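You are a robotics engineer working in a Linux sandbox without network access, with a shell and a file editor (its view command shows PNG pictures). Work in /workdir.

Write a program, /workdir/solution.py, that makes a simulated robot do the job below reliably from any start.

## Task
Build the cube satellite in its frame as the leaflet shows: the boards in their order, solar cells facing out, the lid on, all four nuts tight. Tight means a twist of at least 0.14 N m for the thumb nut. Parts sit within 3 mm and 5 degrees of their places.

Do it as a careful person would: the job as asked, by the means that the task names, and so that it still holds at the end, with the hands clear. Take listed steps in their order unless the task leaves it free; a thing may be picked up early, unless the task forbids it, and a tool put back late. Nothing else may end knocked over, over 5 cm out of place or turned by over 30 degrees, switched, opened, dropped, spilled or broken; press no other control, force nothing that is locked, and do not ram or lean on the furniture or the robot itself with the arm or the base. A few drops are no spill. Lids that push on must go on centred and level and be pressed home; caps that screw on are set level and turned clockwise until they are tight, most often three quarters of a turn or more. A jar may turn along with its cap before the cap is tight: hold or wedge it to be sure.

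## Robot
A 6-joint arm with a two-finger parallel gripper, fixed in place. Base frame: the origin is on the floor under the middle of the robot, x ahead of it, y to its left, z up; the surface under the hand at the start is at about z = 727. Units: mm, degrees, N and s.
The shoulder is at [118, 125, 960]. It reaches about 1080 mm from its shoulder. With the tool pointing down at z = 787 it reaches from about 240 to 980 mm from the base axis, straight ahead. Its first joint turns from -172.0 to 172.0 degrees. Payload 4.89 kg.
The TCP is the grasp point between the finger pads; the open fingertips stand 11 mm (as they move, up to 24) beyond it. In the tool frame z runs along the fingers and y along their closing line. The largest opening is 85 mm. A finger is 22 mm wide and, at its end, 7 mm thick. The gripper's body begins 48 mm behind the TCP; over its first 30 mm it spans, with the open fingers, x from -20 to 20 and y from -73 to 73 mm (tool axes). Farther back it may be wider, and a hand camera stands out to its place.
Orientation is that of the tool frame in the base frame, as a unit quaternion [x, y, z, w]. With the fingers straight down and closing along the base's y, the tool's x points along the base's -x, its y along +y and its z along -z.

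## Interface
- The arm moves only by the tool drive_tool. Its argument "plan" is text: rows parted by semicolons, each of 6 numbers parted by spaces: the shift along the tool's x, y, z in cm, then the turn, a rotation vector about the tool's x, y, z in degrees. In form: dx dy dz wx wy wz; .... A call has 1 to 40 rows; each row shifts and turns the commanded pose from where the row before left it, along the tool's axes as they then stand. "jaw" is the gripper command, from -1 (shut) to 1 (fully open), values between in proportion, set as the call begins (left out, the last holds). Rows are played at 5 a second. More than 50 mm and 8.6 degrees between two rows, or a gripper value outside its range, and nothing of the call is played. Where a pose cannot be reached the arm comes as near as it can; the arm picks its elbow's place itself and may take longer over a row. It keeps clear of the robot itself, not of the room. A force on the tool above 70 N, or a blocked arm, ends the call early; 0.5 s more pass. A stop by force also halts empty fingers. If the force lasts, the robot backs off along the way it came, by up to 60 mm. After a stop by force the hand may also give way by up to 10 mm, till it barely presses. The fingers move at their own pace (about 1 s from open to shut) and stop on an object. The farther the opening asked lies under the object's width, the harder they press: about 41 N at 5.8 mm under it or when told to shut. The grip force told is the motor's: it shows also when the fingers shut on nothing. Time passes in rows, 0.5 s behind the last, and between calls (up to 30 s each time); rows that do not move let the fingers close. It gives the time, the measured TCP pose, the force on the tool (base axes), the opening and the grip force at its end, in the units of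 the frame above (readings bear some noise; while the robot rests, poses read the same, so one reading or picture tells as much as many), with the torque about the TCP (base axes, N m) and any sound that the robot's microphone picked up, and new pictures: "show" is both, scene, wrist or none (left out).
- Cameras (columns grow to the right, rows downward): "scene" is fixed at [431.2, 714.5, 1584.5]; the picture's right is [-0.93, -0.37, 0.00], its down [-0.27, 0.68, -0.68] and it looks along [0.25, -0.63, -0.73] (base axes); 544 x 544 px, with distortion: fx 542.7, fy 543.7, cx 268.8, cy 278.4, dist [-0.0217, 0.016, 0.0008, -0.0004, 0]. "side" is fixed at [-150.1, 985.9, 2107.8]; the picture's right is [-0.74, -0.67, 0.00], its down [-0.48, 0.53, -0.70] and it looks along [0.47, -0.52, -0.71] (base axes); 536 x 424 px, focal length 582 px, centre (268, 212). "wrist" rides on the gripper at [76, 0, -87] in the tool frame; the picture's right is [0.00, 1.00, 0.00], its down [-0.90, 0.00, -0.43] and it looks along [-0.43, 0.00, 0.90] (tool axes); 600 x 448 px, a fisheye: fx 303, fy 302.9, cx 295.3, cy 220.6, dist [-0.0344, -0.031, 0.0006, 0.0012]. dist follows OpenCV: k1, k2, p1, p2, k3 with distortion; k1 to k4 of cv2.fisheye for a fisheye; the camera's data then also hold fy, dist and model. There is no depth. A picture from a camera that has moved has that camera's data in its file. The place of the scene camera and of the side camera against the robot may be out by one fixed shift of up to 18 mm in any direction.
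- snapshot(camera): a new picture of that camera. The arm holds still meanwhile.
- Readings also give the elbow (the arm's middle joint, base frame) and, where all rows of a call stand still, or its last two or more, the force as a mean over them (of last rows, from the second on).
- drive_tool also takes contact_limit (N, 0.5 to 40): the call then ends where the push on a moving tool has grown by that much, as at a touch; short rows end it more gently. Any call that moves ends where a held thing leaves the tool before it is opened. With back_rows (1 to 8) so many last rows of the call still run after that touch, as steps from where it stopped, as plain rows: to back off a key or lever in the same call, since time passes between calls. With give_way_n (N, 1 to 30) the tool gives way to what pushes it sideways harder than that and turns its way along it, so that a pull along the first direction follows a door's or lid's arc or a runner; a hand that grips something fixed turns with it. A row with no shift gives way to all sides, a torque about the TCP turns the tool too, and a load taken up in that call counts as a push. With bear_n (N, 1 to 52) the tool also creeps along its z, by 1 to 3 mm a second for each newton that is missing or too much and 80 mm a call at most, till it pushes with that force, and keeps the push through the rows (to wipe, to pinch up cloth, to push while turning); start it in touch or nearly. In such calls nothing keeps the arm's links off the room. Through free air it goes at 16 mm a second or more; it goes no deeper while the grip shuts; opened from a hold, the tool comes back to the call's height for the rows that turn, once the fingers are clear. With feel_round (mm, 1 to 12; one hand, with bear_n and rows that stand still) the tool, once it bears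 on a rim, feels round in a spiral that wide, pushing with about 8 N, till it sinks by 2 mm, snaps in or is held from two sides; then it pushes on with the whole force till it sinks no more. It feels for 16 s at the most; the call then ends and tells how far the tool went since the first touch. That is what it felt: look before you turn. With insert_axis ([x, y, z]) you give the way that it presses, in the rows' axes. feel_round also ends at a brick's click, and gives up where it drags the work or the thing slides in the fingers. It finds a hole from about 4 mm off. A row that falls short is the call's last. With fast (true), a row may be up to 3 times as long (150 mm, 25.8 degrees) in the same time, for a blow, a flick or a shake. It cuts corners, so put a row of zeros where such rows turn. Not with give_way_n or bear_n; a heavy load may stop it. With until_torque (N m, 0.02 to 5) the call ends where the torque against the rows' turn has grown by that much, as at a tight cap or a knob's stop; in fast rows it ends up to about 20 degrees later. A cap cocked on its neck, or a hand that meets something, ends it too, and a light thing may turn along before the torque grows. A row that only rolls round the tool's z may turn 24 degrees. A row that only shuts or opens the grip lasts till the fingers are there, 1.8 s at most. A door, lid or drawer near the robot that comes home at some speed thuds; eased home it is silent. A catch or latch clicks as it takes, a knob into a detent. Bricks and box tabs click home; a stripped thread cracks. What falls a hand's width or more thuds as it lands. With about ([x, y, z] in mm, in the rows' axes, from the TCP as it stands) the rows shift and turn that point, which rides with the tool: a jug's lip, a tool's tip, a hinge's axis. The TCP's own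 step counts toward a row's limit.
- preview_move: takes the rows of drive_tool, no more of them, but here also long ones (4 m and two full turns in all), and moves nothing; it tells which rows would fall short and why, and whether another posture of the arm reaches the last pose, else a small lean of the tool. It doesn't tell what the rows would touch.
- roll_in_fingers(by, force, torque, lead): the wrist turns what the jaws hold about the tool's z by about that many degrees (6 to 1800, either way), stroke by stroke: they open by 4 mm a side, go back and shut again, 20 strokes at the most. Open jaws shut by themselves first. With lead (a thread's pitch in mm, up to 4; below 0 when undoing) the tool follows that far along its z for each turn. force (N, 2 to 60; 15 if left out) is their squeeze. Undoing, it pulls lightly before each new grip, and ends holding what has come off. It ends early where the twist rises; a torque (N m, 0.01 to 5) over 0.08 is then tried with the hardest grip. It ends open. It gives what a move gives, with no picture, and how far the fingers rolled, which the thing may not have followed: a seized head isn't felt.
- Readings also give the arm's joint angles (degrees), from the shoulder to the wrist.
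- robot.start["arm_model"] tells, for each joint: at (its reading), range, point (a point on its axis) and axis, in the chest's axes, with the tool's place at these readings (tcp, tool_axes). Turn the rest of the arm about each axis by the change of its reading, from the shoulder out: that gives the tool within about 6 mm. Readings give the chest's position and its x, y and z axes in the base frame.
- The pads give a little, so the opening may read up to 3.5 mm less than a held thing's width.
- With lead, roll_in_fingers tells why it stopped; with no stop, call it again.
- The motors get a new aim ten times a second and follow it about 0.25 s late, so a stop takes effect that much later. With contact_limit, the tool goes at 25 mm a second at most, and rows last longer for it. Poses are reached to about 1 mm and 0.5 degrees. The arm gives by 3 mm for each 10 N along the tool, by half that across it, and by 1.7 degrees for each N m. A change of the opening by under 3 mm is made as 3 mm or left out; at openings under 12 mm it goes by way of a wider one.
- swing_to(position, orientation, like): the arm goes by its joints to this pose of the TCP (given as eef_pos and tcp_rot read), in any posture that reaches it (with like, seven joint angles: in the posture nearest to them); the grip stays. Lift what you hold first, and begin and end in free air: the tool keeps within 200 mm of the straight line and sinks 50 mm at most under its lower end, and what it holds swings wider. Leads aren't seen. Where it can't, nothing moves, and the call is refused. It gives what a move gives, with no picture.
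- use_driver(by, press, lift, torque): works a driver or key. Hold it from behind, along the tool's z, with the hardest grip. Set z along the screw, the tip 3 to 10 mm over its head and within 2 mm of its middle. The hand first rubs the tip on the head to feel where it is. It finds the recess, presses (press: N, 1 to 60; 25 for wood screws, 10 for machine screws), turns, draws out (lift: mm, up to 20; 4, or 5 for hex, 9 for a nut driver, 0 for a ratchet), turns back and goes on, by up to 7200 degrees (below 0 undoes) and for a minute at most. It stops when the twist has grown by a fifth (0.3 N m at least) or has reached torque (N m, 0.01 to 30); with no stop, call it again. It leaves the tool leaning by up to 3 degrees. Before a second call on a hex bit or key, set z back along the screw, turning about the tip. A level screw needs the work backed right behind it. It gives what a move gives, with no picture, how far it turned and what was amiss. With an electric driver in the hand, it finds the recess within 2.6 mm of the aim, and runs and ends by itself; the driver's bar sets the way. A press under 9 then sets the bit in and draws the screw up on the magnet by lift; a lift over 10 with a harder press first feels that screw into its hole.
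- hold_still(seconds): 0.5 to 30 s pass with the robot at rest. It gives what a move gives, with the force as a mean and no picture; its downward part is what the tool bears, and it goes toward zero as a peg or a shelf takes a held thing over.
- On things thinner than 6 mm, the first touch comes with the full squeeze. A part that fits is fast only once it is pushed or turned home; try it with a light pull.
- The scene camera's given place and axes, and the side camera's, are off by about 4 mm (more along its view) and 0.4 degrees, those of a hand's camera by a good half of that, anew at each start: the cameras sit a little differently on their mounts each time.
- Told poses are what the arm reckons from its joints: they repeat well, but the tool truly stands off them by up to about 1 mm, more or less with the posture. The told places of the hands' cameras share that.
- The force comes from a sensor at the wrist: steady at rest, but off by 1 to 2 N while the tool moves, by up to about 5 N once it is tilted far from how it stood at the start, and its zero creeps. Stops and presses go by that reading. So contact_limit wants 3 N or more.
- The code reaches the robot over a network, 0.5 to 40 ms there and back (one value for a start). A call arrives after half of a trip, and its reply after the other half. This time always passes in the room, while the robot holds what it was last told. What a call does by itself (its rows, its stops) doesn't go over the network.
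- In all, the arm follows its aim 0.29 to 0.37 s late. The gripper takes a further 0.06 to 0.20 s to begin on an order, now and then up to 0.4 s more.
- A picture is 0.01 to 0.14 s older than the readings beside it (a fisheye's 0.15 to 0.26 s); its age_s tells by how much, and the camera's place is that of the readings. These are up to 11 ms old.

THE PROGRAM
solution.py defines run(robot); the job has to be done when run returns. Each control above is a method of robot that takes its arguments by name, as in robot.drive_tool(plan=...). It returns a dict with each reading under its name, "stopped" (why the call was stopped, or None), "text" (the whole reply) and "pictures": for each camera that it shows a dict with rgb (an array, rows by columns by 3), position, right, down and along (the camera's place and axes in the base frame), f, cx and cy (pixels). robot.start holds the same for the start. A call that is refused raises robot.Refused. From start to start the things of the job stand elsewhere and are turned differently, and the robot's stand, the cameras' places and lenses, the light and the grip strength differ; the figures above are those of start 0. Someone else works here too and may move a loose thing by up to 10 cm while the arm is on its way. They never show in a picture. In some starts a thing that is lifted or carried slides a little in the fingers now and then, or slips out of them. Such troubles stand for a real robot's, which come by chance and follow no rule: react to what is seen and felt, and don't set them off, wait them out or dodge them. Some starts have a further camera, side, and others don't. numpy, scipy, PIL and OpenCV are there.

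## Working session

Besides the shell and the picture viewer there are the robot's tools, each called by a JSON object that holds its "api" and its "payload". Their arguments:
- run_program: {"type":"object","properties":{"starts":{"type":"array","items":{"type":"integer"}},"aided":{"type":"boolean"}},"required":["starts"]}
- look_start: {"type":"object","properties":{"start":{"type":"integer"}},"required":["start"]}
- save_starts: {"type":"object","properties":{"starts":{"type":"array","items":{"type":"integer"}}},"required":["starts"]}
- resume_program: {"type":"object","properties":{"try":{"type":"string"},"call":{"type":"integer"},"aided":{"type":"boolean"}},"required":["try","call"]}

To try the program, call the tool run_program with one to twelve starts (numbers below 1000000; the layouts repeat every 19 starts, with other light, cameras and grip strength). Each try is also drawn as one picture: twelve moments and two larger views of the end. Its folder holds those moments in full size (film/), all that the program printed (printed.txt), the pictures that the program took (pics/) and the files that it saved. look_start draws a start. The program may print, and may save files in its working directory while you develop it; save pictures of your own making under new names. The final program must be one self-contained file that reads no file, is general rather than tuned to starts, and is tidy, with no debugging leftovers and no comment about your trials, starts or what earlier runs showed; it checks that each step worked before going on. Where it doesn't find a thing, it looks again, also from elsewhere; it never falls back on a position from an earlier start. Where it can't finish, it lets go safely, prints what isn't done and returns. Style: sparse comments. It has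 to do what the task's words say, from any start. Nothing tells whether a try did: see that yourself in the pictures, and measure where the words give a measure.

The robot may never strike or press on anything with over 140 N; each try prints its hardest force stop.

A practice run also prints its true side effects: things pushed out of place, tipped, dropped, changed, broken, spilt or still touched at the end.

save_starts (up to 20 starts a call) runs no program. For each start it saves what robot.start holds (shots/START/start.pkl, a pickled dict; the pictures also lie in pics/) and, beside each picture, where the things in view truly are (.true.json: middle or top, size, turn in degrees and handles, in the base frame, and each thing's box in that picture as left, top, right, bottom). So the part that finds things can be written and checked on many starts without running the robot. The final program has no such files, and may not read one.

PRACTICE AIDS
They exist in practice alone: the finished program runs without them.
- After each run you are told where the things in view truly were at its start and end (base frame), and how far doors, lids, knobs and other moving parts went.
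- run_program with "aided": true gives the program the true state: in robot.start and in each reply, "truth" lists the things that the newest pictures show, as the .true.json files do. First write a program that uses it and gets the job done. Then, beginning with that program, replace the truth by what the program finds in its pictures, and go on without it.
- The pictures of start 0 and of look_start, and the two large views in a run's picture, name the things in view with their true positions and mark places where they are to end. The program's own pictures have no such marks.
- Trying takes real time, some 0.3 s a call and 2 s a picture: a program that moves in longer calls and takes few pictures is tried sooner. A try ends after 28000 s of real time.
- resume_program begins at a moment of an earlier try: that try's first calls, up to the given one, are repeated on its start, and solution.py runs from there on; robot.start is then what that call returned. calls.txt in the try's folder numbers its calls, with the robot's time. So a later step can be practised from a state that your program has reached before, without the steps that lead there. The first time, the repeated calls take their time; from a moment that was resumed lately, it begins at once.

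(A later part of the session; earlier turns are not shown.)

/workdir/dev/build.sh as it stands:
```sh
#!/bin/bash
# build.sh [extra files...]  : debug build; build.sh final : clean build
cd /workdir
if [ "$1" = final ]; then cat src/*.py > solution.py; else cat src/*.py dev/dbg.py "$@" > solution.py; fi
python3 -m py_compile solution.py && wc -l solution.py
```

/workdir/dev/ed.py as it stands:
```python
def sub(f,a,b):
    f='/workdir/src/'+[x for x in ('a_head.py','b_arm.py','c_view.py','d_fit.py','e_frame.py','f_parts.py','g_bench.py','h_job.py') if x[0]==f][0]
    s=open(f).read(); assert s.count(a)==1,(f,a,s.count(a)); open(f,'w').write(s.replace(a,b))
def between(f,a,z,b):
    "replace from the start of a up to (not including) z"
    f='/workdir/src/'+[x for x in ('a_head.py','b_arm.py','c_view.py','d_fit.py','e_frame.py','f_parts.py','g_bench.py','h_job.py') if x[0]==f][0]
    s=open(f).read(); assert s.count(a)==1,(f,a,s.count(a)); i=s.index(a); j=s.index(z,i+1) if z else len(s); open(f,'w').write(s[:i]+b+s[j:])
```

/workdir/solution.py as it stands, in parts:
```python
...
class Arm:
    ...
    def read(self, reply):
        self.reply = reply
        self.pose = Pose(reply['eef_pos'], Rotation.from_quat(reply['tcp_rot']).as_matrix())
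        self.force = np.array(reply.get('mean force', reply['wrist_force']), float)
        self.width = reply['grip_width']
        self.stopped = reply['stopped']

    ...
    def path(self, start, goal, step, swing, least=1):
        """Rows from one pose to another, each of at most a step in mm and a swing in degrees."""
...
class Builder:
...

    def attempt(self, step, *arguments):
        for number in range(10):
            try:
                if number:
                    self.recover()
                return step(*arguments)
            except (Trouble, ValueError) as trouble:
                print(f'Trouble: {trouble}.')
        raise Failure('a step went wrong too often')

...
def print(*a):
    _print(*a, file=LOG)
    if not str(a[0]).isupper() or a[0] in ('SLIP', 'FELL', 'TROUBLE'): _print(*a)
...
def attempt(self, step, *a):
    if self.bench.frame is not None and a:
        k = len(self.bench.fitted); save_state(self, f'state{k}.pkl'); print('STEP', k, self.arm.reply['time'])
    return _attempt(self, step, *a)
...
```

{"api": "resume_program", "payload": {"try": "runs/049_start71", "call": 329, "aided": true}}

```text
start 71: the program ran to its end; ended at 582 s after 33 calls; force stops 0; side effects: cs nut1 is still touched; picture: runs/054_start71/film.png
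truly, at the start (base frame, mm): battery board middle [840.0, 159.0, 749.0], turned 103.0 degrees; computer board middle [703.0, 280.0, 747.0], turned -8.0 degrees; radio board middle [684.0, 63.0, 746.0], turned -14.0 degrees; solar panel middle [785.0, -305.0, 776.0], turned -180.0 degrees; solar panel middle [785.0, -351.0, 776.0], turned -180.0 degrees; solar panel middle [785.0, -399.0, 776.0], turned 180.0 degrees; solar panel middle [785.0, -445.0, 776.0], turned -180.0 degrees; antenna lid middle [834.0, -193.0, 735.0], turned 72.0 degrees; thumb nut middle [726.0, -189.0, 738.0], turned -12.0 degrees; thumb nut middle [623.0, -51.0, 738.0], turned 1.0 degrees; thumb nut middle [949.0, -378.0, 738.0], turned -47.0 degrees; thumb nut middle [670.0, -240.0, 738.0], turned 126.0 degrees
truly, at the end (base frame, mm): solar panel middle [911.0, -30.0, 787.0], turned 90.0 degrees; solar panel middle [865.0, 17.0, 787.0], turned 180.0 degrees; solar panel middle [866.0, -76.0, 787.0], turned 0.0 degrees; solar panel middle [819.0, -31.0, 787.0], turned -90.0 degrees; antenna lid middle [866.0, -30.0, 841.0], turned -90.0 degrees; thumb nut middle [726.0, -189.0, 738.0], turned -12.0 degrees; thumb nut middle [895.0, 0.0, 848.0], turned -1.0 degrees; thumb nut middle [949.0, -378.0, 738.0], turned -47.0 degrees; thumb nut middle [670.0, -240.0, 738.0], turned 126.0 degrees; leaflet middle [1069.0, 40.0, 860.0], turned -85.0 degrees
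grip 21.1 4:71:-0.01 8:66:0.01 12:63:-0.01 16:59:0.03 19:55:0.03 24:51:0.02 27:47:0.02 31:43:0.01 35:39:0.02 39:35:0.03 43:32:0.01 47:28:0.05 51:24:0.04 54:20:0.05 58:16:0.06 62:12:0.10 66:8:0.09 70:6:0.15 74:5:0.08 78:5:0.07 82:5:0.05 86:5:0.04 90:5:0.07 93:4:0.14 97:2:0.17 101:0:0.17 105:-1:0.13 109:-1:0.13 113:-1:0.11 117:-1:0.05 121:-1:0.04 125:-1:0.07
```

```bash
cd /workdir && python - <<'E'
import sys; sys.path.insert(0,'dev')
from ed import *
sub('h',"""    def attempt(self, step, *arguments):
""","""    def attempt(self, step, *arguments):
        \"\"\"Repeats a step until it works; a fit to a picture that shows too little ends in a ValueError.\"\"\"
""")
E
dev/build.sh final && cp solution.py dev/final_055.py && awk 'length>120' solution.py | wc -l; grep -c "open(\|pickle\|truth\|trial\|TODO\|debug" solution.py; python - <<'E'
import ast,re
s=open('/workdir/solution.py').read(); t=ast.parse(s)
names=[n.name for n in ast.walk(t) if isinstance(n,(ast.FunctionDef,ast.ClassDef))]+[x.id for n in t.body if isinstance(n,ast.Assign) for g in n.targets for x in ast.walk(g) if isinstance(x,ast.Name)]
print('unused:',[n for n in set(names) if len(re.findall(r'\b'+n+r'\b',s))<2])
E
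```

```text
1885 solution.py
0
0
unused: ['__matmul__', '__call__']
```

{"api": "run_program", "payload": {"starts": [120,233,346,459,572,685,798,911,1024,1137,1250,1363]}}

```text
start 120: the program ran to its end; ended at 966 s after 549 calls; force stops 0; side effects: none; picture: runs/055_start120/film.png
truly, at the start (base frame, mm): battery board middle [680.0, -124.0, 749.0], turned -100.0 degrees; computer board middle [921.0, 87.0, 747.0], turned 110.0 degrees; radio board middle [731.0, 139.0, 746.0], turned -101.0 degrees; solar panel middle [835.0, -355.0, 776.0], turned -180.0 degrees; solar panel middle [835.0, -401.0, 776.0], turned -180.0 degrees; solar panel middle [835.0, -449.0, 776.0], turned 180.0 degrees; solar panel middle [835.0, -495.0, 776.0], turned -180.0 degrees; antenna lid middle [849.0, -243.0, 735.0], turned 87.0 degrees; thumb nut middle [836.0, 92.0, 738.0], turned -21.0 degrees; thumb nut middle [785.0, -128.0, 738.0], turned -163.0 degrees; thumb nut middle [785.0, 24.0, 738.0], turned -92.0 degrees; thumb nut middle [900.0, 213.0, 738.0], turned -6.0 degrees
truly, at the end (base frame, mm): battery board middle [914.0, -80.0, 765.0], turned -90.0 degrees; computer board middle [915.0, -80.0, 787.0], turned -90.0 degrees; radio board middle [916.0, -80.0, 810.0], turned -90.0 degrees; solar panel middle [961.0, -80.0, 787.0], turned 90.0 degrees; solar panel middle [915.0, -33.0, 787.0], turned 180.0 degrees; solar panel middle [916.0, -127.0, 787.0], turned 0.0 degrees; solar panel middle [868.0, -81.0, 787.0], turned -90.0 degrees; antenna lid middle [914.0, -80.0, 841.0], turned -90.0 degrees; thumb nut middle [945.0, -110.0, 848.0], turned -44.0 degrees; thumb nut middle [885.0, -104.0, 848.0], turned -168.0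 degrees; thumb nut middle [945.0, -50.0, 848.0], turned -96.0 degrees; thumb nut middle [885.0, -56.0, 848.0], turned -30.0 degrees; leaflet middle [1111.0, -156.0, 860.0], turned -91.0 degrees
The satellite is built.

start 233: the program ran to its end; ended at 1010 s after 552 calls; force stops 0; side effects: none; picture: runs/055_start233/film.png
truly, at the start (base frame, mm): battery board middle [599.0, 84.0, 749.0], turned 44.0 degrees; computer board middle [785.0, 256.0, 747.0], turned 109.0 degrees; radio board middle [775.0, 123.0, 746.0], turned -157.0 degrees; solar panel middle [685.0, -305.0, 776.0], turned -180.0 degrees; solar panel middle [685.0, -351.0, 776.0], turned -180.0 degrees; solar panel middle [685.0, -399.0, 776.0], turned 180.0 degrees; solar panel middle [685.0, -445.0, 776.0], turned -180.0 degrees; antenna lid middle [765.0, -191.0, 735.0], turned 104.0 degrees; thumb nut middle [667.0, -169.0, 738.0], turned -105.0 degrees; thumb nut middle [495.0, 199.0, 738.0], turned 18.0 degrees; thumb nut middle [619.0, -49.0, 738.0], turned -124.0 degrees; thumb nut middle [478.0, -111.0, 738.0], turned -41.0 degrees; leaflet middle [973.0, 54.0, 860.0], turned -89.0 degrees
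truly, at the end (base frame, mm): battery board middle [766.0, -30.0, 765.0], turned -90.0 degrees; computer board middle [765.0, -31.0, 787.0], turned -90.0 degrees; radio board middle [764.0, -30.0, 810.0], turned -90.0 degrees; solar panel middle [811.0, -30.0, 787.0], turned 90.0 degrees; solar panel middle [765.0, 16.0, 787.0], turned 180.0 degrees; solar panel middle [765.0, -76.0, 787.0], turned 0.0 degrees; solar panel middle [718.0, -30.0, 787.0], turned -90.0 degrees; antenna lid middle [765.0, -31.0, 841.0], turned -90.0 degrees; thumb nut middle [735.0, -6.0, 848.0], turned -96.0 degrees; thumb nut middle [795.0, -60.0, 848.0], turned -21.0 degrees; thumb nut middle [795.0, 0.0, 848.0], turned -125.0 degrees; thumb nut middle [735.0, -54.0, 848.0], turned -30.0 degrees; leaflet middle [973.0, 54.0, 860.0], turned -89.0 degrees
The satellite is built.

start 346: the program ran to its end; ended at 998 s after 566 calls; force stops 0; side effects: none; picture: runs/055_start346/film.png
truly, at the start (base frame, mm): battery board middle [838.0, 143.0, 749.0], turned -177.0 degrees; computer board middle [924.0, 312.0, 747.0], turned -19.0 degrees; radio board middle [759.0, 251.0, 746.0], turned -69.0 degrees; solar panel middle [735.0, -255.0, 776.0], turned -180.0 degrees; solar panel middle [735.0, -301.0, 776.0], turned -180.0 degrees; solar panel middle [735.0, -349.0, 776.0], turned 180.0 degrees; solar panel middle [735.0, -395.0, 776.0], turned -180.0 degrees; antenna lid middle [619.0, -99.0, 735.0], turned -150.0 degrees; thumb nut middle [687.0, 365.0, 738.0], turned -95.0 degrees; thumb nut middle [567.0, 59.0, 738.0], turned 138.0 degrees; thumb nut middle [590.0, 269.0, 738.0], turned 69.0 degrees; thumb nut middle [663.0, 93.0, 738.0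], turned -6.0 degrees
truly, at the end (base frame, mm): battery board middle [816.0, 20.0, 765.0], turned -90.0 degrees; computer board middle [815.0, 21.0, 787.0], turned -90.0 degrees; radio board middle [815.0, 19.0, 810.0], turned -90.0 degrees; solar panel middle [861.0, 19.0, 787.0], turned 90.0 degrees; solar panel middle [816.0, 66.0, 787.0], turned 180.0 degrees; solar panel middle [816.0, -26.0, 787.0], turned 0.0 degrees; solar panel middle [769.0, 20.0, 787.0], turned -90.0 degrees; antenna lid middle [815.0, 20.0, 841.0], turned -90.0 degrees; thumb nut middle [785.0, 44.0, 848.0], turned -136.0 degrees; thumb nut middle [845.0, 50.0, 848.0], turned 132.0 degrees; thumb nut middle [845.0, -10.0, 848.0], turned 31.0 degrees; thumb nut middle [785.0, -4.0, 848.0], turned -30.0 degrees; leaflet middle [1018.0, 15.0, 860.0], turned -90.0 degrees
The satellite is built.

start 459: the program ran to its end; ended at 1079 s after 588 calls; force stops 0; side effects: none; picture: runs/055_start459/film.png
truly, at the start (base frame, mm): battery board middle [973.0, 321.0, 749.0], turned -38.0 degrees; computer board middle [843.0, 372.0, 747.0], turned 96.0 degrees; radio board middle [615.0, 247.0, 746.0], turned 130.0 degrees; solar panel middle [785.0, -205.0, 776.0], turned -180.0 degrees; solar panel middle [785.0, -251.0, 776.0], turned -180.0 degrees; solar panel middle [785.0, -299.0, 776.0], turned 180.0 degrees; solar panel middle [785.0, -345.0, 776.0], turned -180.0 degrees; antenna lid middle [664.0, -57.0, 735.0], turned -7.0 degrees; thumb nut middle [713.0, 293.0, 738.0], turned 143.0 degrees; thumb nut middle [894.0, 210.0, 738.0], turned -119.0 degrees; thumb nut middle [706.0, 164.0, 738.0], turned 147.0 degrees; thumb nut middle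 [787.0, 190.0, 738.0], turned 145.0 degrees
truly, at the end (base frame, mm): battery board middle [865.0, 69.0, 765.0], turned -90.0 degrees; computer board middle [865.0, 70.0, 787.0], turned -90.0 degrees; radio board middle [865.0, 70.0, 810.0], turned -90.0 degrees; solar panel middle [911.0, 69.0, 787.0], turned 90.0 degrees; solar panel middle [866.0, 116.0, 787.0], turned 180.0 degrees; solar panel middle [866.0, 23.0, 787.0], turned 0.0 degrees; solar panel middle [819.0, 70.0, 787.0], turned -90.0 degrees; antenna lid middle [864.0, 69.0, 841.0], turned -90.0 degrees; thumb nut middle [835.0, 46.0, 848.0], turned 101.0 degrees; thumb nut middle [835.0, 94.0, 848.0], turned -144.0 degrees; thumb nut middle [895.0, 100.0, 848.0], turned 129.0 degrees; thumb nut middle [895.0, 40.0, 848.0], turned 123.0 degrees; leaflet middle [1075.0, -43.0, 860.0], turned -93.0 degrees
Trouble: the thumb nut is no longer where it was.
The satellite is built.

start 572: the program ran to its end; ended at 1010 s after 571 calls; force stops 0; side effects: none; picture: runs/055_start572/film.png
truly, at the start (base frame, mm): battery board middle [745.0, 361.0, 749.0], turned -143.0 degrees; computer board middle [601.0, 145.0, 747.0], turned -12.0 degrees; radio board middle [835.0, 84.0, 746.0], turned -87.0 degrees; solar panel middle [735.0, -305.0, 776.0], turned 180.0 degrees; solar panel middle [735.0, -351.0, 776.0], turned 180.0 degrees; solar panel middle [735.0, -399.0, 776.0], turned 180.0 degrees; solar panel middle [735.0, -445.0, 776.0], turned 180.0 degrees; antenna lid middle [826.0, -211.0, 735.0], turned 149.0 degrees; thumb nut middle [619.0, -13.0, 738.0], turned 73.0 degrees; thumb nut middle [693.0, 182.0, 738.0], turned -134.0 degrees; thumb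 nut middle [747.0, 192.0, 738.0], turned 135.0 degrees; thumb nut middle [570.0, -135.0, 738.0], turned 166.0 degrees
truly, at the end (base frame, mm): battery board middle [816.0, -30.0, 765.0], turned -90.0 degrees; computer board middle [815.0, -31.0, 787.0], turned -90.0 degrees; radio board middle [816.0, -30.0, 810.0], turned -90.0 degrees; solar panel middle [861.0, -31.0, 787.0], turned 90.0 degrees; solar panel middle [815.0, 16.0, 787.0], turned 180.0 degrees; solar panel middle [815.0, -77.0, 787.0], turned 0.0 degrees; solar panel middle [768.0, -31.0, 787.0], turned -90.0 degrees; antenna lid middle [815.0, -30.0, 841.0], turned -90.0 degrees; thumb nut middle [845.0, -60.0, 848.0], turned 65.0 degrees; thumb nut middle [785.0, -54.0, 848.0], turned -156.0 degrees; thumb nut middle [785.0, -6.0, 848.0], turned 110.0 degrees; thumb nut middle [845.0, 0.0, 848.0], turned 168.0 degrees; leaflet middle [1042.0, 32.0, 860.0], turned -93.0 degrees
Trouble: the lid isn't gripped right.
The satellite is built.

start 685: the program ran to its end; ended at 976 s after 548 calls; force stops 0; side effects: none; picture: runs/055_start685/film.png
truly, at the start (base frame, mm): battery board middle [852.0, 286.0, 749.0], turned -40.0 degrees; computer board middle [828.0, 99.0, 747.0], turned 102.0 degrees; radio board middle [649.0, -81.0, 746.0], turned 1.0 degrees; solar panel middle [785.0, -305.0, 776.0], turned 180.0 degrees; solar panel middle [785.0, -351.0, 776.0], turned 180.0 degrees; solar panel middle [785.0, -399.0, 776.0], turned 180.0 degrees; solar panel middle [785.0, -445.0, 776.0], turned 180.0 degrees; antenna lid middle [815.0, -195.0, 735.0], turned -119.0 degrees; thumb nut middle [640.0, 131.0, 738.0], turned -72.0 degrees; thumb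 nut middle [914.0, 127.0, 738.0], turned 21.0 degrees; thumb nut middle [671.0, 195.0, 738.0], turned -134.0 degrees; thumb nut middle [733.0, -73.0, 738.0], turned 47.0 degrees; secondary mirror spider middle [778.0, 575.0, 741.0], turned -90.0 degrees
truly, at the end (base frame, mm): battery board middle [865.0, -30.0, 765.0], turned -90.0 degrees; computer board middle [866.0, -30.0, 787.0], turned -90.0 degrees; solar panel middle [911.0, -30.0, 787.0], turned 90.0 degrees; solar panel middle [865.0, 16.0, 787.0], turned 180.0 degrees; solar panel middle [865.0, -77.0, 787.0], turned 0.0 degrees; solar panel middle [818.0, -31.0, 787.0], turned -90.0 degrees; antenna lid middle [865.0, -30.0, 841.0], turned -90.0 degrees; thumb nut middle [835.0, -54.0, 848.0], turned -94.0 degrees; thumb nut middle [835.0, -6.0, 848.0], turned -4.0 degrees; thumb nut middle [895.0, 0.0, 848.0], turned -156.0 degrees; thumb nut middle [895.0, -60.0, 848.0], turned 39.0 degrees; leaflet middle [1076.0, 5.0, 860.0], turned -84.0 degrees
The satellite is built.

start 798: the program ran to its end; ended at 978 s after 572 calls; force stops 0; side effects: none; picture: runs/055_start798/film.png
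truly, at the start (base frame, mm): battery board middle [793.0, 205.0, 749.0], turned 92.0 degrees; computer board middle [755.0, 469.0, 747.0], turned -34.0 degrees; radio board middle [597.0, 307.0, 746.0], turned -148.0 degrees; solar panel middle [735.0, -205.0, 776.0], turned 180.0 degrees; solar panel middle [735.0, -251.0, 776.0], turned 180.0 degrees; solar panel middle [735.0, -299.0, 776.0], turned 180.0 degrees; solar panel middle [735.0, -345.0, 776.0], turned 180.0 degrees; antenna lid middle [610.0, -39.0, 735.0], turned -124.0 degrees; thumb nut middle [739.0, 304.0, 738.0], turned 60.0 degrees; thumb nut middle [630.0, 96.0, 738.0], turned 106.0 degrees; thumb nut middle [636.0, 210.0, 738.0], turned -179.0 degrees; thumb nut middle [784.0, -90.0, 738.0], turned -90.0 degrees
truly, at the end (base frame, mm): battery board middle [815.0, 70.0, 765.0], turned -90.0 degrees; computer board middle [814.0, 69.0, 787.0], turned -90.0 degrees; radio board middle [814.0, 69.0, 810.0], turned -90.0 degrees; solar panel middle [862.0, 69.0, 787.0], turned 90.0 degrees; solar panel middle [815.0, 116.0, 787.0], turned 180.0 degrees; solar panel middle [815.0, 23.0, 787.0], turned 0.0 degrees; solar panel middle [769.0, 70.0, 787.0], turned -90.0 degrees; antenna lid middle [816.0, 70.0, 841.0], turned -90.0 degrees; thumb nut middle [785.0, 94.0, 848.0], turned 20.0 degrees; thumb nut middle [785.0, 46.0, 848.0], turned 81.0 degrees; thumb nut middle [845.0, 100.0, 848.0], turned 160.0 degrees; thumb nut middle [845.0, 40.0, 848.0], turned -101.0 degrees; leaflet middle [1008.0, 77.0, 860.0], turned -87.0 degrees
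The satellite is built.

start 911: the program ran to its end; ended at 1017 s after 554 calls; force stops 0; side effects: none; picture: runs/055_start911/film.png
truly, at the start (base frame, mm): battery board middle [717.0, 319.0, 749.0], turned -139.0 degrees; computer board middle [845.0, 465.0, 747.0], turned 159.0 degrees; radio board middle [702.0, 188.0, 746.0], turned 140.0 degrees; solar panel middle [835.0, -255.0, 776.0], turned 180.0 degrees; solar panel middle [835.0, -301.0, 776.0], turned 180.0 degrees; solar panel middle [835.0, -349.0, 776.0], turned 180.0 degrees; solar panel middle [835.0, -395.0, 776.0], turned 180.0 degrees; antenna lid middle [819.0, -138.0, 735.0], turned -145.0 degrees; thumb nut middle [889.0, 128.0, 738.0], turned 11.0 degrees; thumb nut middle [794.0, 201.0, 738.0], turned 160.0 degrees; thumb nut middle [674.0, -199.0, 738.0], turned 144.0 degrees; thumb nut middle [795.0, 138.0, 738.0], turned -116.0 degrees
truly, at the end (base frame, mm): battery board middle [915.0, 19.0, 765.0], turned -90.0 degrees; computer board middle [915.0, 20.0, 787.0], turned -90.0 degrees; radio board middle [915.0, 20.0, 810.0], turned -90.0 degrees; solar panel middle [962.0, 20.0, 787.0], turned 90.0 degrees; solar panel middle [915.0, 66.0, 787.0], turned -180.0 degrees; solar panel middle [916.0, -27.0, 787.0], turned 0.0 degrees; solar panel middle [869.0, 20.0, 787.0], turned -90.0 degrees; antenna lid middle [915.0, 20.0, 841.0], turned -90.0 degrees; thumb nut middle [885.0, 44.0, 848.0], turned -72.0 degrees; thumb nut middle [945.0, -10.0, 848.0], turned 138.0 degrees; thumb nut middle [945.0, 50.0, 848.0], turned 155.0 degrees; thumb nut middle [885.0, -4.0, 848.0], turned -136.0 degrees; leaflet middle [1142.0, 42.0, 860.0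], turned -94.0 degrees
The satellite is built.

start 1024: the program ran to its end; ended at 1048 s after 589 calls; force stops 0; side effects: none; picture: runs/055_start1024/film.png
truly, at the start (base frame, mm): battery board middle [904.0, 166.0, 749.0], turned -85.0 degrees; computer board middle [960.0, 315.0, 747.0], turned 139.0 degrees; radio board middle [706.0, 117.0, 746.0], turned 102.0 degrees; solar panel middle [835.0, -305.0, 776.0], turned -180.0 degrees; solar panel middle [835.0, -351.0, 776.0], turned -180.0 degrees; solar panel middle [835.0, -399.0, 776.0], turned 180.0 degrees; solar panel middle [835.0, -445.0, 776.0], turned -180.0 degrees; antenna lid middle [747.0, -172.0, 735.0], turned -94.0 degrees; thumb nut middle [745.0, 289.0, 738.0], turned 21.0 degrees; thumb nut middle [738.0, -275.0, 738.0], turned -51.0 degrees; thumb nut middle [756.0, -410.0, 738.0], turned 109.0 degrees; thumb nut middle [782.0, 44.0, 738.0], turned 120.0 degrees
truly, at the end (base frame, mm): battery board middle [915.0, -30.0, 765.0], turned -90.0 degrees; computer board middle [915.0, -31.0, 787.0], turned -90.0 degrees; radio board middle [916.0, -30.0, 810.0], turned -90.0 degrees; solar panel middle [961.0, -30.0, 787.0], turned 90.0 degrees; solar panel middle [915.0, 16.0, 787.0], turned -180.0 degrees; solar panel middle [916.0, -76.0, 787.0], turned 0.0 degrees; solar panel middle [869.0, -30.0, 787.0], turned -90.0 degrees; antenna lid middle [915.0, -31.0, 841.0], turned -90.0 degrees; thumb nut middle [945.0, -60.0, 848.0], turned -18.0 degrees; thumb nut middle [945.0, 0.0, 848.0], turned -43.0 degrees; thumb nut middle [885.0, -6.0, 848.0], turned 99.0 degrees; thumb nut middle [885.0, -54.0, 848.0], turned 97.0 degrees; leaflet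 middle [1116.0, 4.0, 860.0], turned -81.0 degrees
Trouble: the fingers don't get to the computer board.
The satellite is built.

start 1137: the program ran to its end; ended at 965 s after 566 calls; force stops 0; side effects: none; picture: runs/055_start1137/film.png
truly, at the start (base frame, mm): battery board middle [644.0, 354.0, 749.0], turned -84.0 degrees; computer board middle [744.0, 497.0, 747.0], turned 159.0 degrees; radio board middle [772.0, 255.0, 746.0], turned -124.0 degrees; solar panel middle [735.0, -205.0, 776.0], turned -180.0 degrees; solar panel middle [735.0, -251.0, 776.0], turned -180.0 degrees; solar panel middle [735.0, -299.0, 776.0], turned 180.0 degrees; solar panel middle [735.0, -345.0, 776.0], turned -180.0 degrees; antenna lid middle [616.0, 48.0, 735.0], turned 16.0 degrees; thumb nut middle [923.0, 399.0, 738.0], turned -122.0 degrees; thumb nut middle [790.0, 360.0, 738.0], turned -138.0 degrees; thumb nut middle [723.0, -48.0, 738.0], turned -54.0 degrees; thumb nut middle [651.0, 186.0, 738.0], turned 61.0 degrees
truly, at the end (base frame, mm): battery board middle [815.0, 70.0, 765.0], turned -90.0 degrees; computer board middle [815.0, 70.0, 787.0], turned -90.0 degrees; radio board middle [815.0, 70.0, 810.0], turned -90.0 degrees; solar panel middle [862.0, 70.0, 787.0], turned 90.0 degrees; solar panel middle [815.0, 117.0, 787.0], turned -180.0 degrees; solar panel middle [815.0, 23.0, 787.0], turned 0.0 degrees; solar panel middle [769.0, 70.0, 787.0], turned -90.0 degrees; antenna lid middle [815.0, 69.0, 841.0], turned -90.0 degrees; thumb nut middle [785.0, 94.0, 848.0], turned -175.0 degrees; thumb nut middle [845.0, 40.0, 848.0], turned -177.0 degrees; thumb nut middle [785.0, 46.0, 848.0], turned -63.0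 degrees; thumb nut middle [845.0, 100.0, 848.0], turned 43.0 degrees; leaflet middle [1016.0, 141.0, 860.0], turned -98.0 degrees
The satellite is built.

start 1250: the program ran to its end; ended at 1080 s after 608 calls; force stops 0; side effects: none; picture: runs/055_start1250/film.png
truly, at the start (base frame, mm): battery board middle [761.0, 397.0, 749.0], turned -1.0 degrees; computer board middle [824.0, 244.0, 747.0], turned -99.0 degrees; radio board middle [689.0, 80.0, 746.0], turned -33.0 degrees; solar panel middle [835.0, -205.0, 776.0], turned -180.0 degrees; solar panel middle [835.0, -251.0, 776.0], turned -180.0 degrees; solar panel middle [835.0, -299.0, 776.0], turned 180.0 degrees; solar panel middle [835.0, -345.0, 776.0], turned -180.0 degrees; antenna lid middle [733.0, -72.0, 735.0], turned 105.0 degrees; thumb nut middle [969.0, 208.0, 738.0], turned -121.0 degrees; thumb nut middle [883.0, -88.0, 738.0], turned 76.0 degrees; thumb nut middle [740.0, 225.0, 738.0], turned 58.0 degrees; thumb nut middle [968.0, 282.0, 738.0], turned -98.0 degrees
truly, at the end (base frame, mm): battery board middle [915.0, 70.0, 765.0], turned -90.0 degrees; computer board middle [915.0, 70.0, 787.0], turned -90.0 degrees; radio board middle [916.0, 70.0, 810.0], turned -90.0 degrees; solar panel middle [961.0, 70.0, 787.0], turned 90.0 degrees; solar panel middle [916.0, 116.0, 787.0], turned -180.0 degrees; solar panel middle [916.0, 24.0, 787.0], turned 0.0 degrees; solar panel middle [869.0, 70.0, 787.0], turned -90.0 degrees; antenna lid middle [916.0, 70.0, 841.0], turned -90.0 degrees; thumb nut middle [885.0, 94.0, 848.0], turned -158.0 degrees; thumb nut middle [945.0, 100.0, 848.0], turned 71.0 degrees; thumb nut middle [885.0, 46.0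, 848.0], turned 37.0 degrees; thumb nut middle [945.0, 40.0, 848.0], turned -155.0 degrees; leaflet middle [1144.0, -5.0, 860.0], turned -96.0 degrees
Trouble: a part slipped out of the fingers.
The satellite is built.

start 1363: the program ran to its end; ended at 1085 s after 605 calls; force stops 0; side effects: none; picture: runs/055_start1363/film.png
truly, at the start (base frame, mm): battery board middle [840.0, 159.0, 749.0], turned 103.0 degrees; computer board middle [703.0, 280.0, 747.0], turned -8.0 degrees; radio board middle [684.0, 63.0, 746.0], turned -14.0 degrees; solar panel middle [785.0, -305.0, 776.0], turned -180.0 degrees; solar panel middle [785.0, -351.0, 776.0], turned -180.0 degrees; solar panel middle [785.0, -399.0, 776.0], turned 180.0 degrees; solar panel middle [785.0, -445.0, 776.0], turned -180.0 degrees; antenna lid middle [834.0, -193.0, 735.0], turned 72.0 degrees; thumb nut middle [726.0, -189.0, 738.0], turned -12.0 degrees; thumb nut middle [623.0, -51.0, 738.0], turned 1.0 degrees; thumb nut middle [949.0, -378.0, 738.0], turned -47.0 degrees; thumb nut middle [670.0, -240.0, 738.0], turned 126.0 degrees
truly, at the end (base frame, mm): battery board middle [865.0, -30.0, 765.0], turned -90.0 degrees; computer board middle [865.0, -30.0, 787.0], turned -90.0 degrees; radio board middle [865.0, -30.0, 810.0], turned -90.0 degrees; solar panel middle [911.0, -30.0, 787.0], turned 90.0 degrees; solar panel middle [865.0, 16.0, 787.0], turned 180.0 degrees; solar panel middle [865.0, -76.0, 787.0], turned 0.0 degrees; solar panel middle [818.0, -30.0, 787.0], turned -90.0 degrees; antenna lid middle [866.0, -29.0, 841.0], turned -90.0 degrees; thumb nut middle [835.0, -54.0, 848.0], turned -5.0 degrees; thumb nut middle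 [895.0, 0.0, 848.0], turned 0.0 degrees; thumb nut middle [835.0, -6.0, 848.0], turned -9.0 degrees; thumb nut middle [895.0, -60.0, 848.0], turned 132.0 degrees; leaflet middle [1069.0, 40.0, 860.0], turned -85.0 degrees
Trouble: the lid isn't gripped right.
The satellite is built.
```

```bash
cd /workdir && cmp solution.py dev/final_055.py && echo same && wc -l solution.py && grep -nE "open\(|pickle|imwrite|np\.save|np\.load|truth" solution.py | head; ls runs | grep ^055; for s in 685 1024 1250 459 572 1363; do echo "== $s"; cat runs/055_start$s/printed.txt | tail -25; done; ls runs/055_start685 runs/055_start685/film; ls runs/055_start685/pics | grep png | wc -l
```

```text
same
1885 solution.py
055_start1024
055_start1137
055_start120
055_start1250
055_start1363
055_start233
055_start346
055_start459
055_start572
055_start685
055_start798
055_start911
== 685
The satellite is built.
== 1024
Trouble: the fingers don't get to the computer board.
The satellite is built.
== 1250
Trouble: a part slipped out of the fingers.
The satellite is built.
== 459
Trouble: the thumb nut is no longer where it was.
The satellite is built.
== 572
Trouble: the lid isn't gripped right.
The satellite is built.
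== 1363
Trouble: the lid isn't gripped right.
The satellite is built.
runs/055_start685:
calls.txt
film
film.png
pics
printed.txt
solution.py

runs/055_start685/film:
00_0s.png
01_43s.png
02_83s.png
03_123s.png
04_174s.png
05_243s.png
06_306s.png
07_422s.png
08_578s.png
09_715s.png
10_838s.png
11_976s.png
44
```

```bash
cd /workdir && cat dev/t31.py | head -60; ls runs/055_start685/pics | grep png | tr '\n' ' '
```

```text
from load import *
import json
def ldp(f):
    pic=json.load(open(f.replace('.png','.json'))); pic['rgb']=cv2.imread(f)[:,:,::-1]
    cam=Pose(pic['position'],axes_of(pic))
    return View(pic,cam@NOM.inverse(),NOM,85)
if __name__=='__main__':
    fs=sorted(glob.glob(sys.argv[1]+'/pics/*_wrist.png'))[1:13]
    ims=[];names=[]
    for f in fs:
        v=ldp(f); fr=find_frame(v,727); ims.append(bgr(v.rgb)); names.append(f[-13:-10]+str(v.tool.p.round()))
        print(f,v.tool.p.round(),fr and (fr.p.round(1),round(fr.yaw)))
    sheet(ims,4,names=names,scale=0.6)
000_scene.png 000_side.png 000_wrist.png 002_wrist.png 005_wrist.png 007_wrist.png 010_wrist.png 012_wrist.png 015_wrist.png 018_wrist.png 020_wrist.png 023_wrist.png 025_wrist.png 028_wrist.png 030_wrist.png 033_wrist.png 035_wrist.png 038_wrist.png 041_wrist.png 043_wrist.png 046_wrist.png 049_wrist.png 059_wrist.png 080_wrist.png 084_wrist.png 094_wrist.png 113_wrist.png 116_wrist.png 128_wrist.png 148_wrist.png 180_wrist.png 213_wrist.png 240_wrist.png 268_wrist.png 271_wrist.png 281_wrist.png 298_wrist.png 302_wrist.png 375_wrist.png 379_wrist.png 451_wrist.png 455_wrist.png 528_wrist.png 532_wrist.png 
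```

```bash
cd /workdir && python3 - <<'E'
import cv2, glob, numpy as np
def sheet(fs,out,cols=4,sc=0.75):
    ims=[]
    for f in fs:
        im=cv2.imread(f); im=cv2.resize(im,(int(600*sc),int(448*sc)))
        cv2.putText(im,f.split('/')[-1][:3],(5,22),0,0.7,(0,0,255),2); ims.append(im)
    while len(ims)%cols: ims.append(np.zeros_like(ims[0]))
    cv2.imwrite(out,np.vstack([np.hstack(ims[i:i+cols]) for i in range(0,len(ims),cols)]))
fs=sorted(glob.glob('runs/055_start685/pics/*_wrist.png'))
sheet([f for f in fs if 59<=int(f.split('/')[-1][:3])<=302][:16],'v/a.png')
E
cut -c1-160 runs/055_start685/calls.txt | sed -n 55,150p | awk 'NR%3==0' | head -40
```

```text
57 109.5 s drive_tool
60 114.4 s drive_tool
63 118.2 s drive_tool
66 124.4 s drive_tool
69 131.0 s drive_tool
72 135.2 s drive_tool
75 141.4 s drive_tool
78 146.1 s drive_tool
81 153.2 s drive_tool
84 156.9 s drive_tool
87 161.8 s drive_tool
90 166.0 s drive_tool
93 171.0 s drive_tool
96 174.4 s drive_tool
99 180.6 s drive_tool
102 185.5 s drive_tool
105 189.9 s drive_tool
108 193.8 s drive_tool
111 200.1 s drive_tool
114 204.1 s drive_tool
117 208.3 s drive_tool
120 212.9 s drive_tool
123 214.2 s preview_move
126 221.6 s drive_tool
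129 226.9 s drive_tool
132 230.6 s drive_tool
135 236.0 s drive_tool
138 242.9 s drive_tool
141 247.1 s drive_tool
144 252.0 s drive_tool
147 257.8 s drive_tool
150 260.8 s preview_move
```

View /workdir/v/a.png

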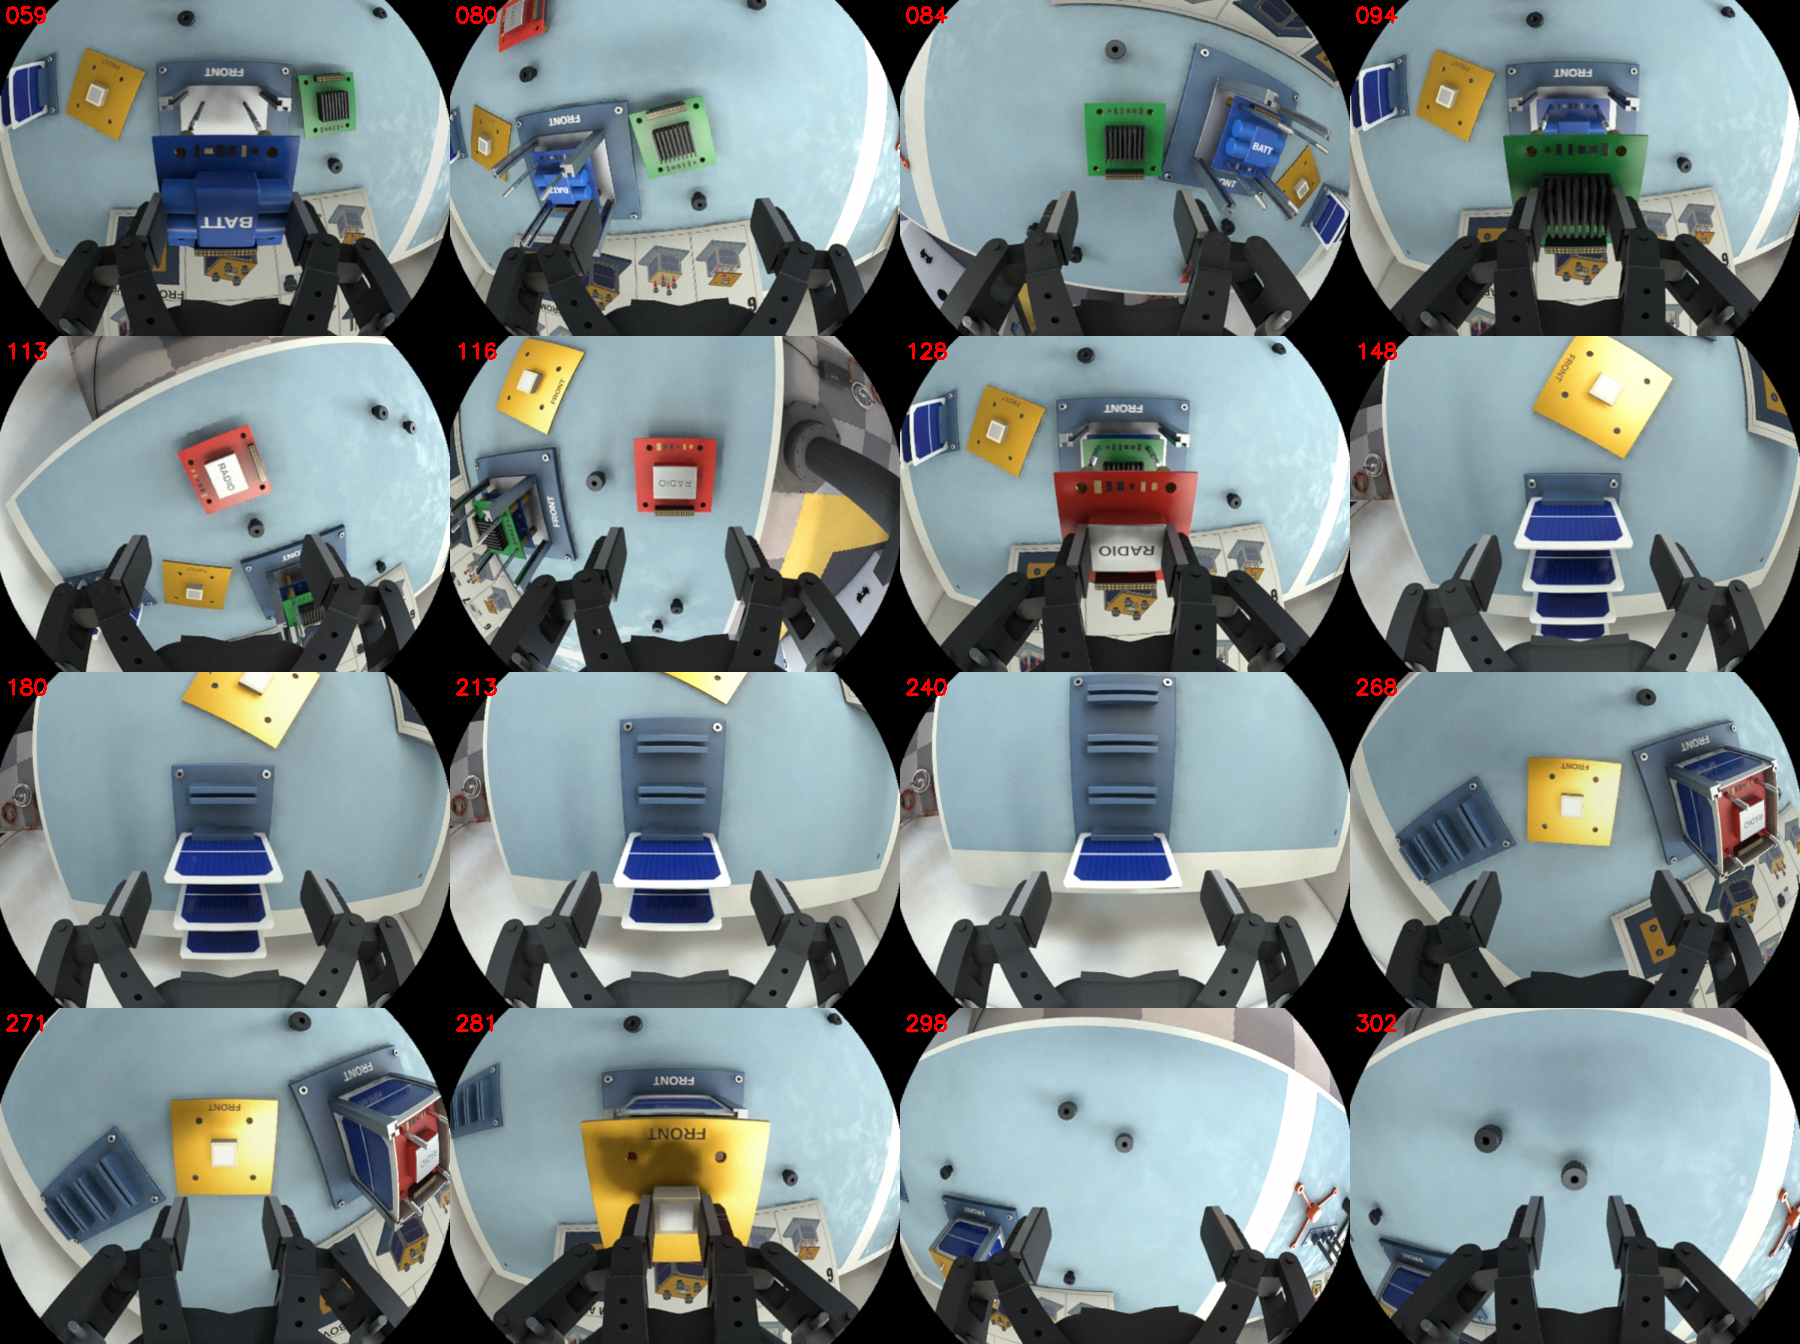

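View /workdir/runs/055_start1250/film.png

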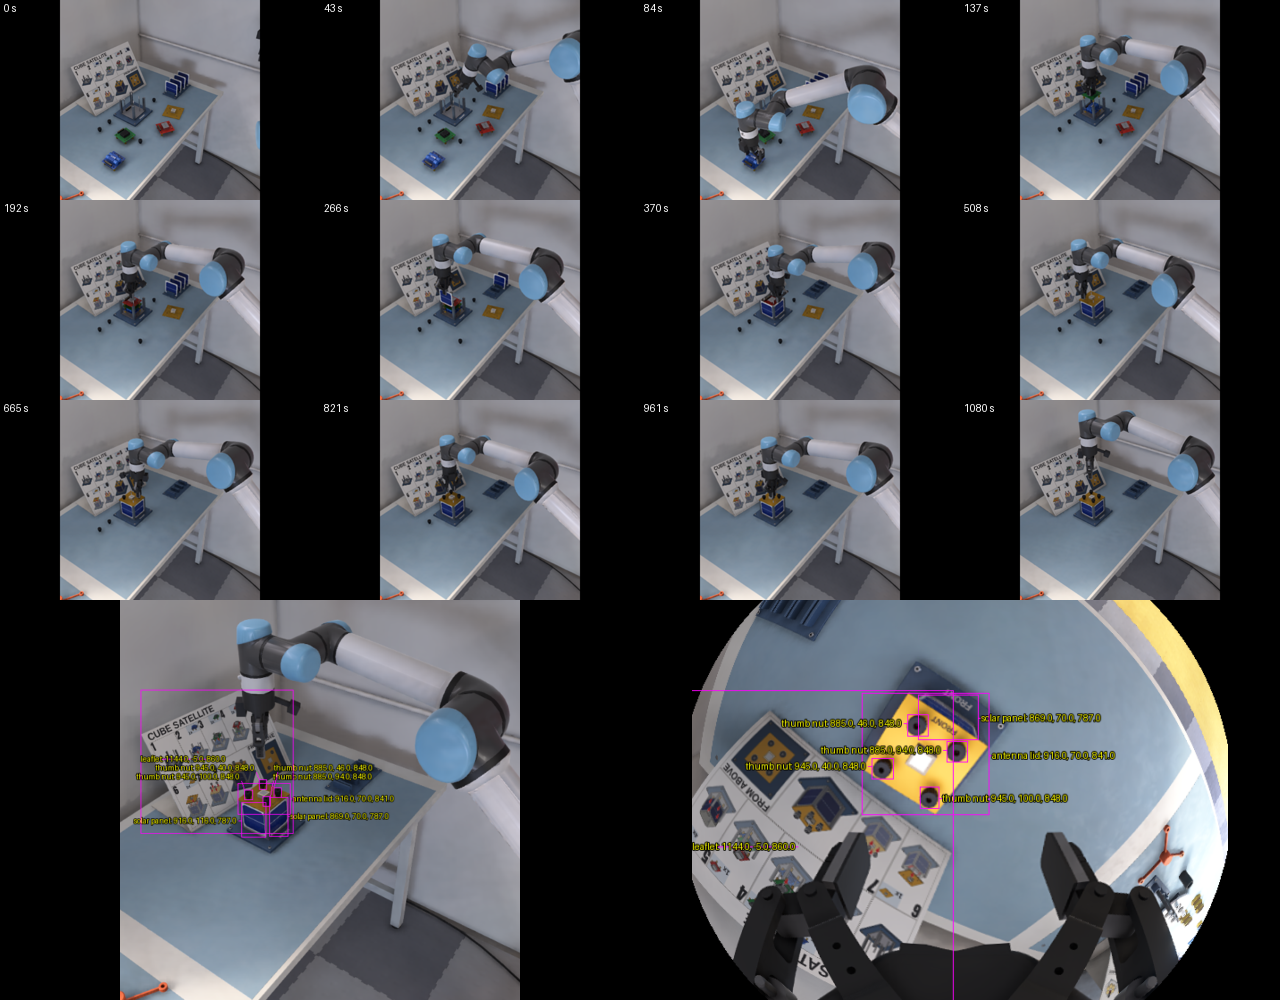

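View /workdir/runs/055_start1024/film.png

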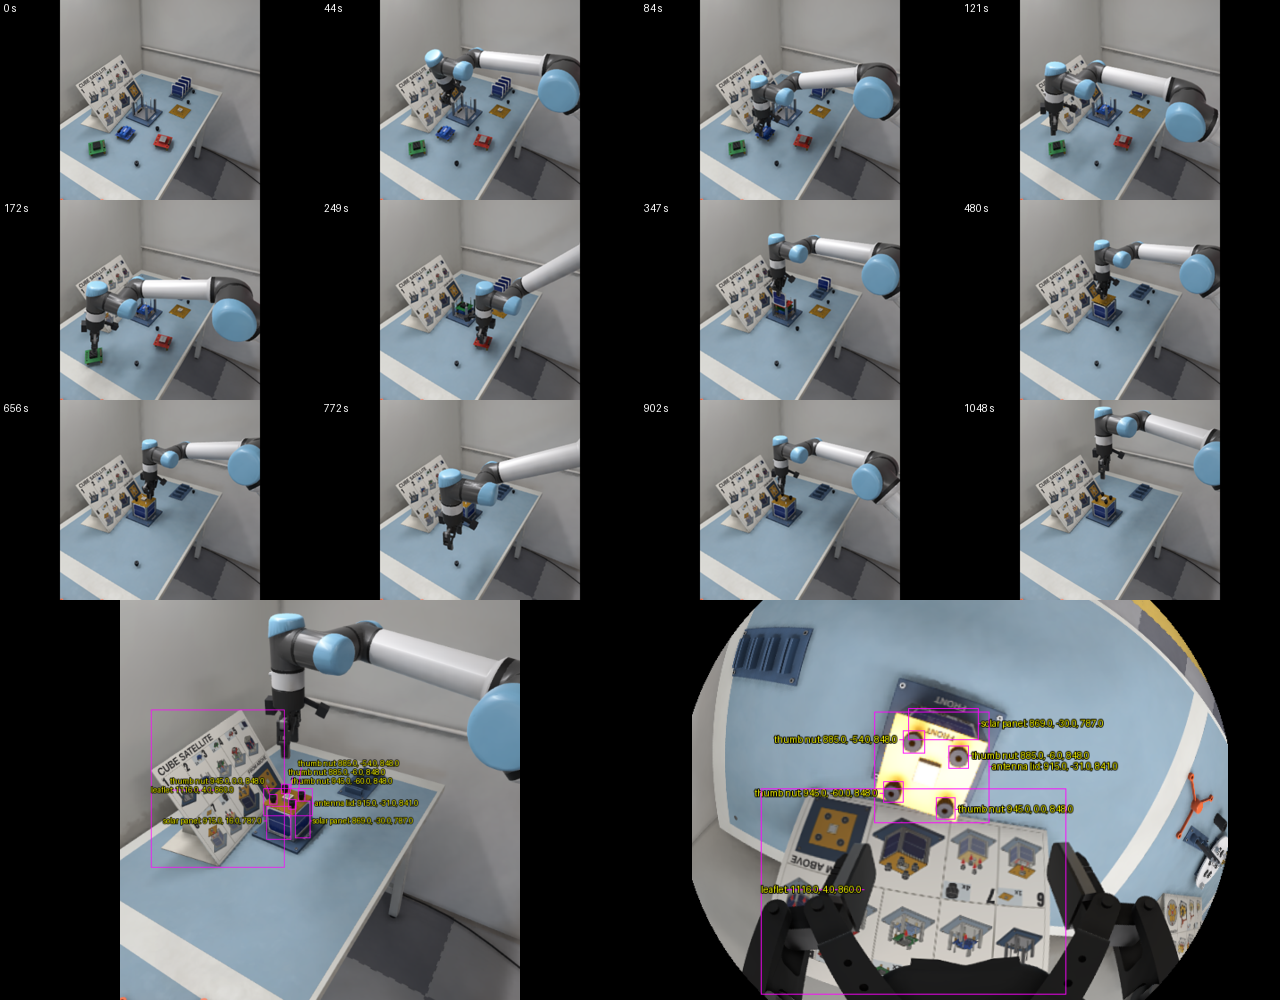

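```bash
cd /workdir && ls runs/055_start1250/pics | grep wrist.png | tr '\n' ' '; python3 - <<'E'
import cv2, glob, numpy as np
def sheet(fs,out,cols=6,sc=0.55):
    ims=[]
    for f in fs:
        im=cv2.imread(f); im=cv2.resize(im,(int(600*sc),int(448*sc)))
        cv2.putText(im,f.split('/')[-1][:3],(5,22),0,0.7,(0,0,255),2); ims.append(im)
    while len(ims)%cols: ims.append(np.zeros_like(ims[0]))
    cv2.imwrite(out,np.vstack([np.hstack(ims[i:i+cols]) for i in range(0,len(ims),cols)]))
fs=sorted(glob.glob('runs/055_start1250/pics/*_wrist.png'))
sheet([f for f in fs if int(f.split('/')[-1][:3])>=50],'v/a.png')
E
```

```text
000_wrist.png 002_wrist.png 005_wrist.png 007_wrist.png 009_wrist.png 012_wrist.png 015_wrist.png 018_wrist.png 020_wrist.png 023_wrist.png 025_wrist.png 028_wrist.png 030_wrist.png 033_wrist.png 035_wrist.png 038_wrist.png 041_wrist.png 043_wrist.png 046_wrist.png 049_wrist.png 059_wrist.png 079_wrist.png 082_wrist.png 092_wrist.png 111_wrist.png 114_wrist.png 123_wrist.png 145_wrist.png 176_wrist.png 206_wrist.png 237_wrist.png 264_wrist.png 267_wrist.png 277_wrist.png 295_wrist.png 299_wrist.png 374_wrist.png 379_wrist.png 451_wrist.png 456_wrist.png 469_wrist.png 473_wrist.png 546_wrist.png 550_wrist.png 564_wrist.png 568_wrist.png 577_wrist.png 579_wrist.png 581_wrist.png 584_wrist.png 586_wrist.png 588_wrist.png 590_wrist.png 592_wrist.png 
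```

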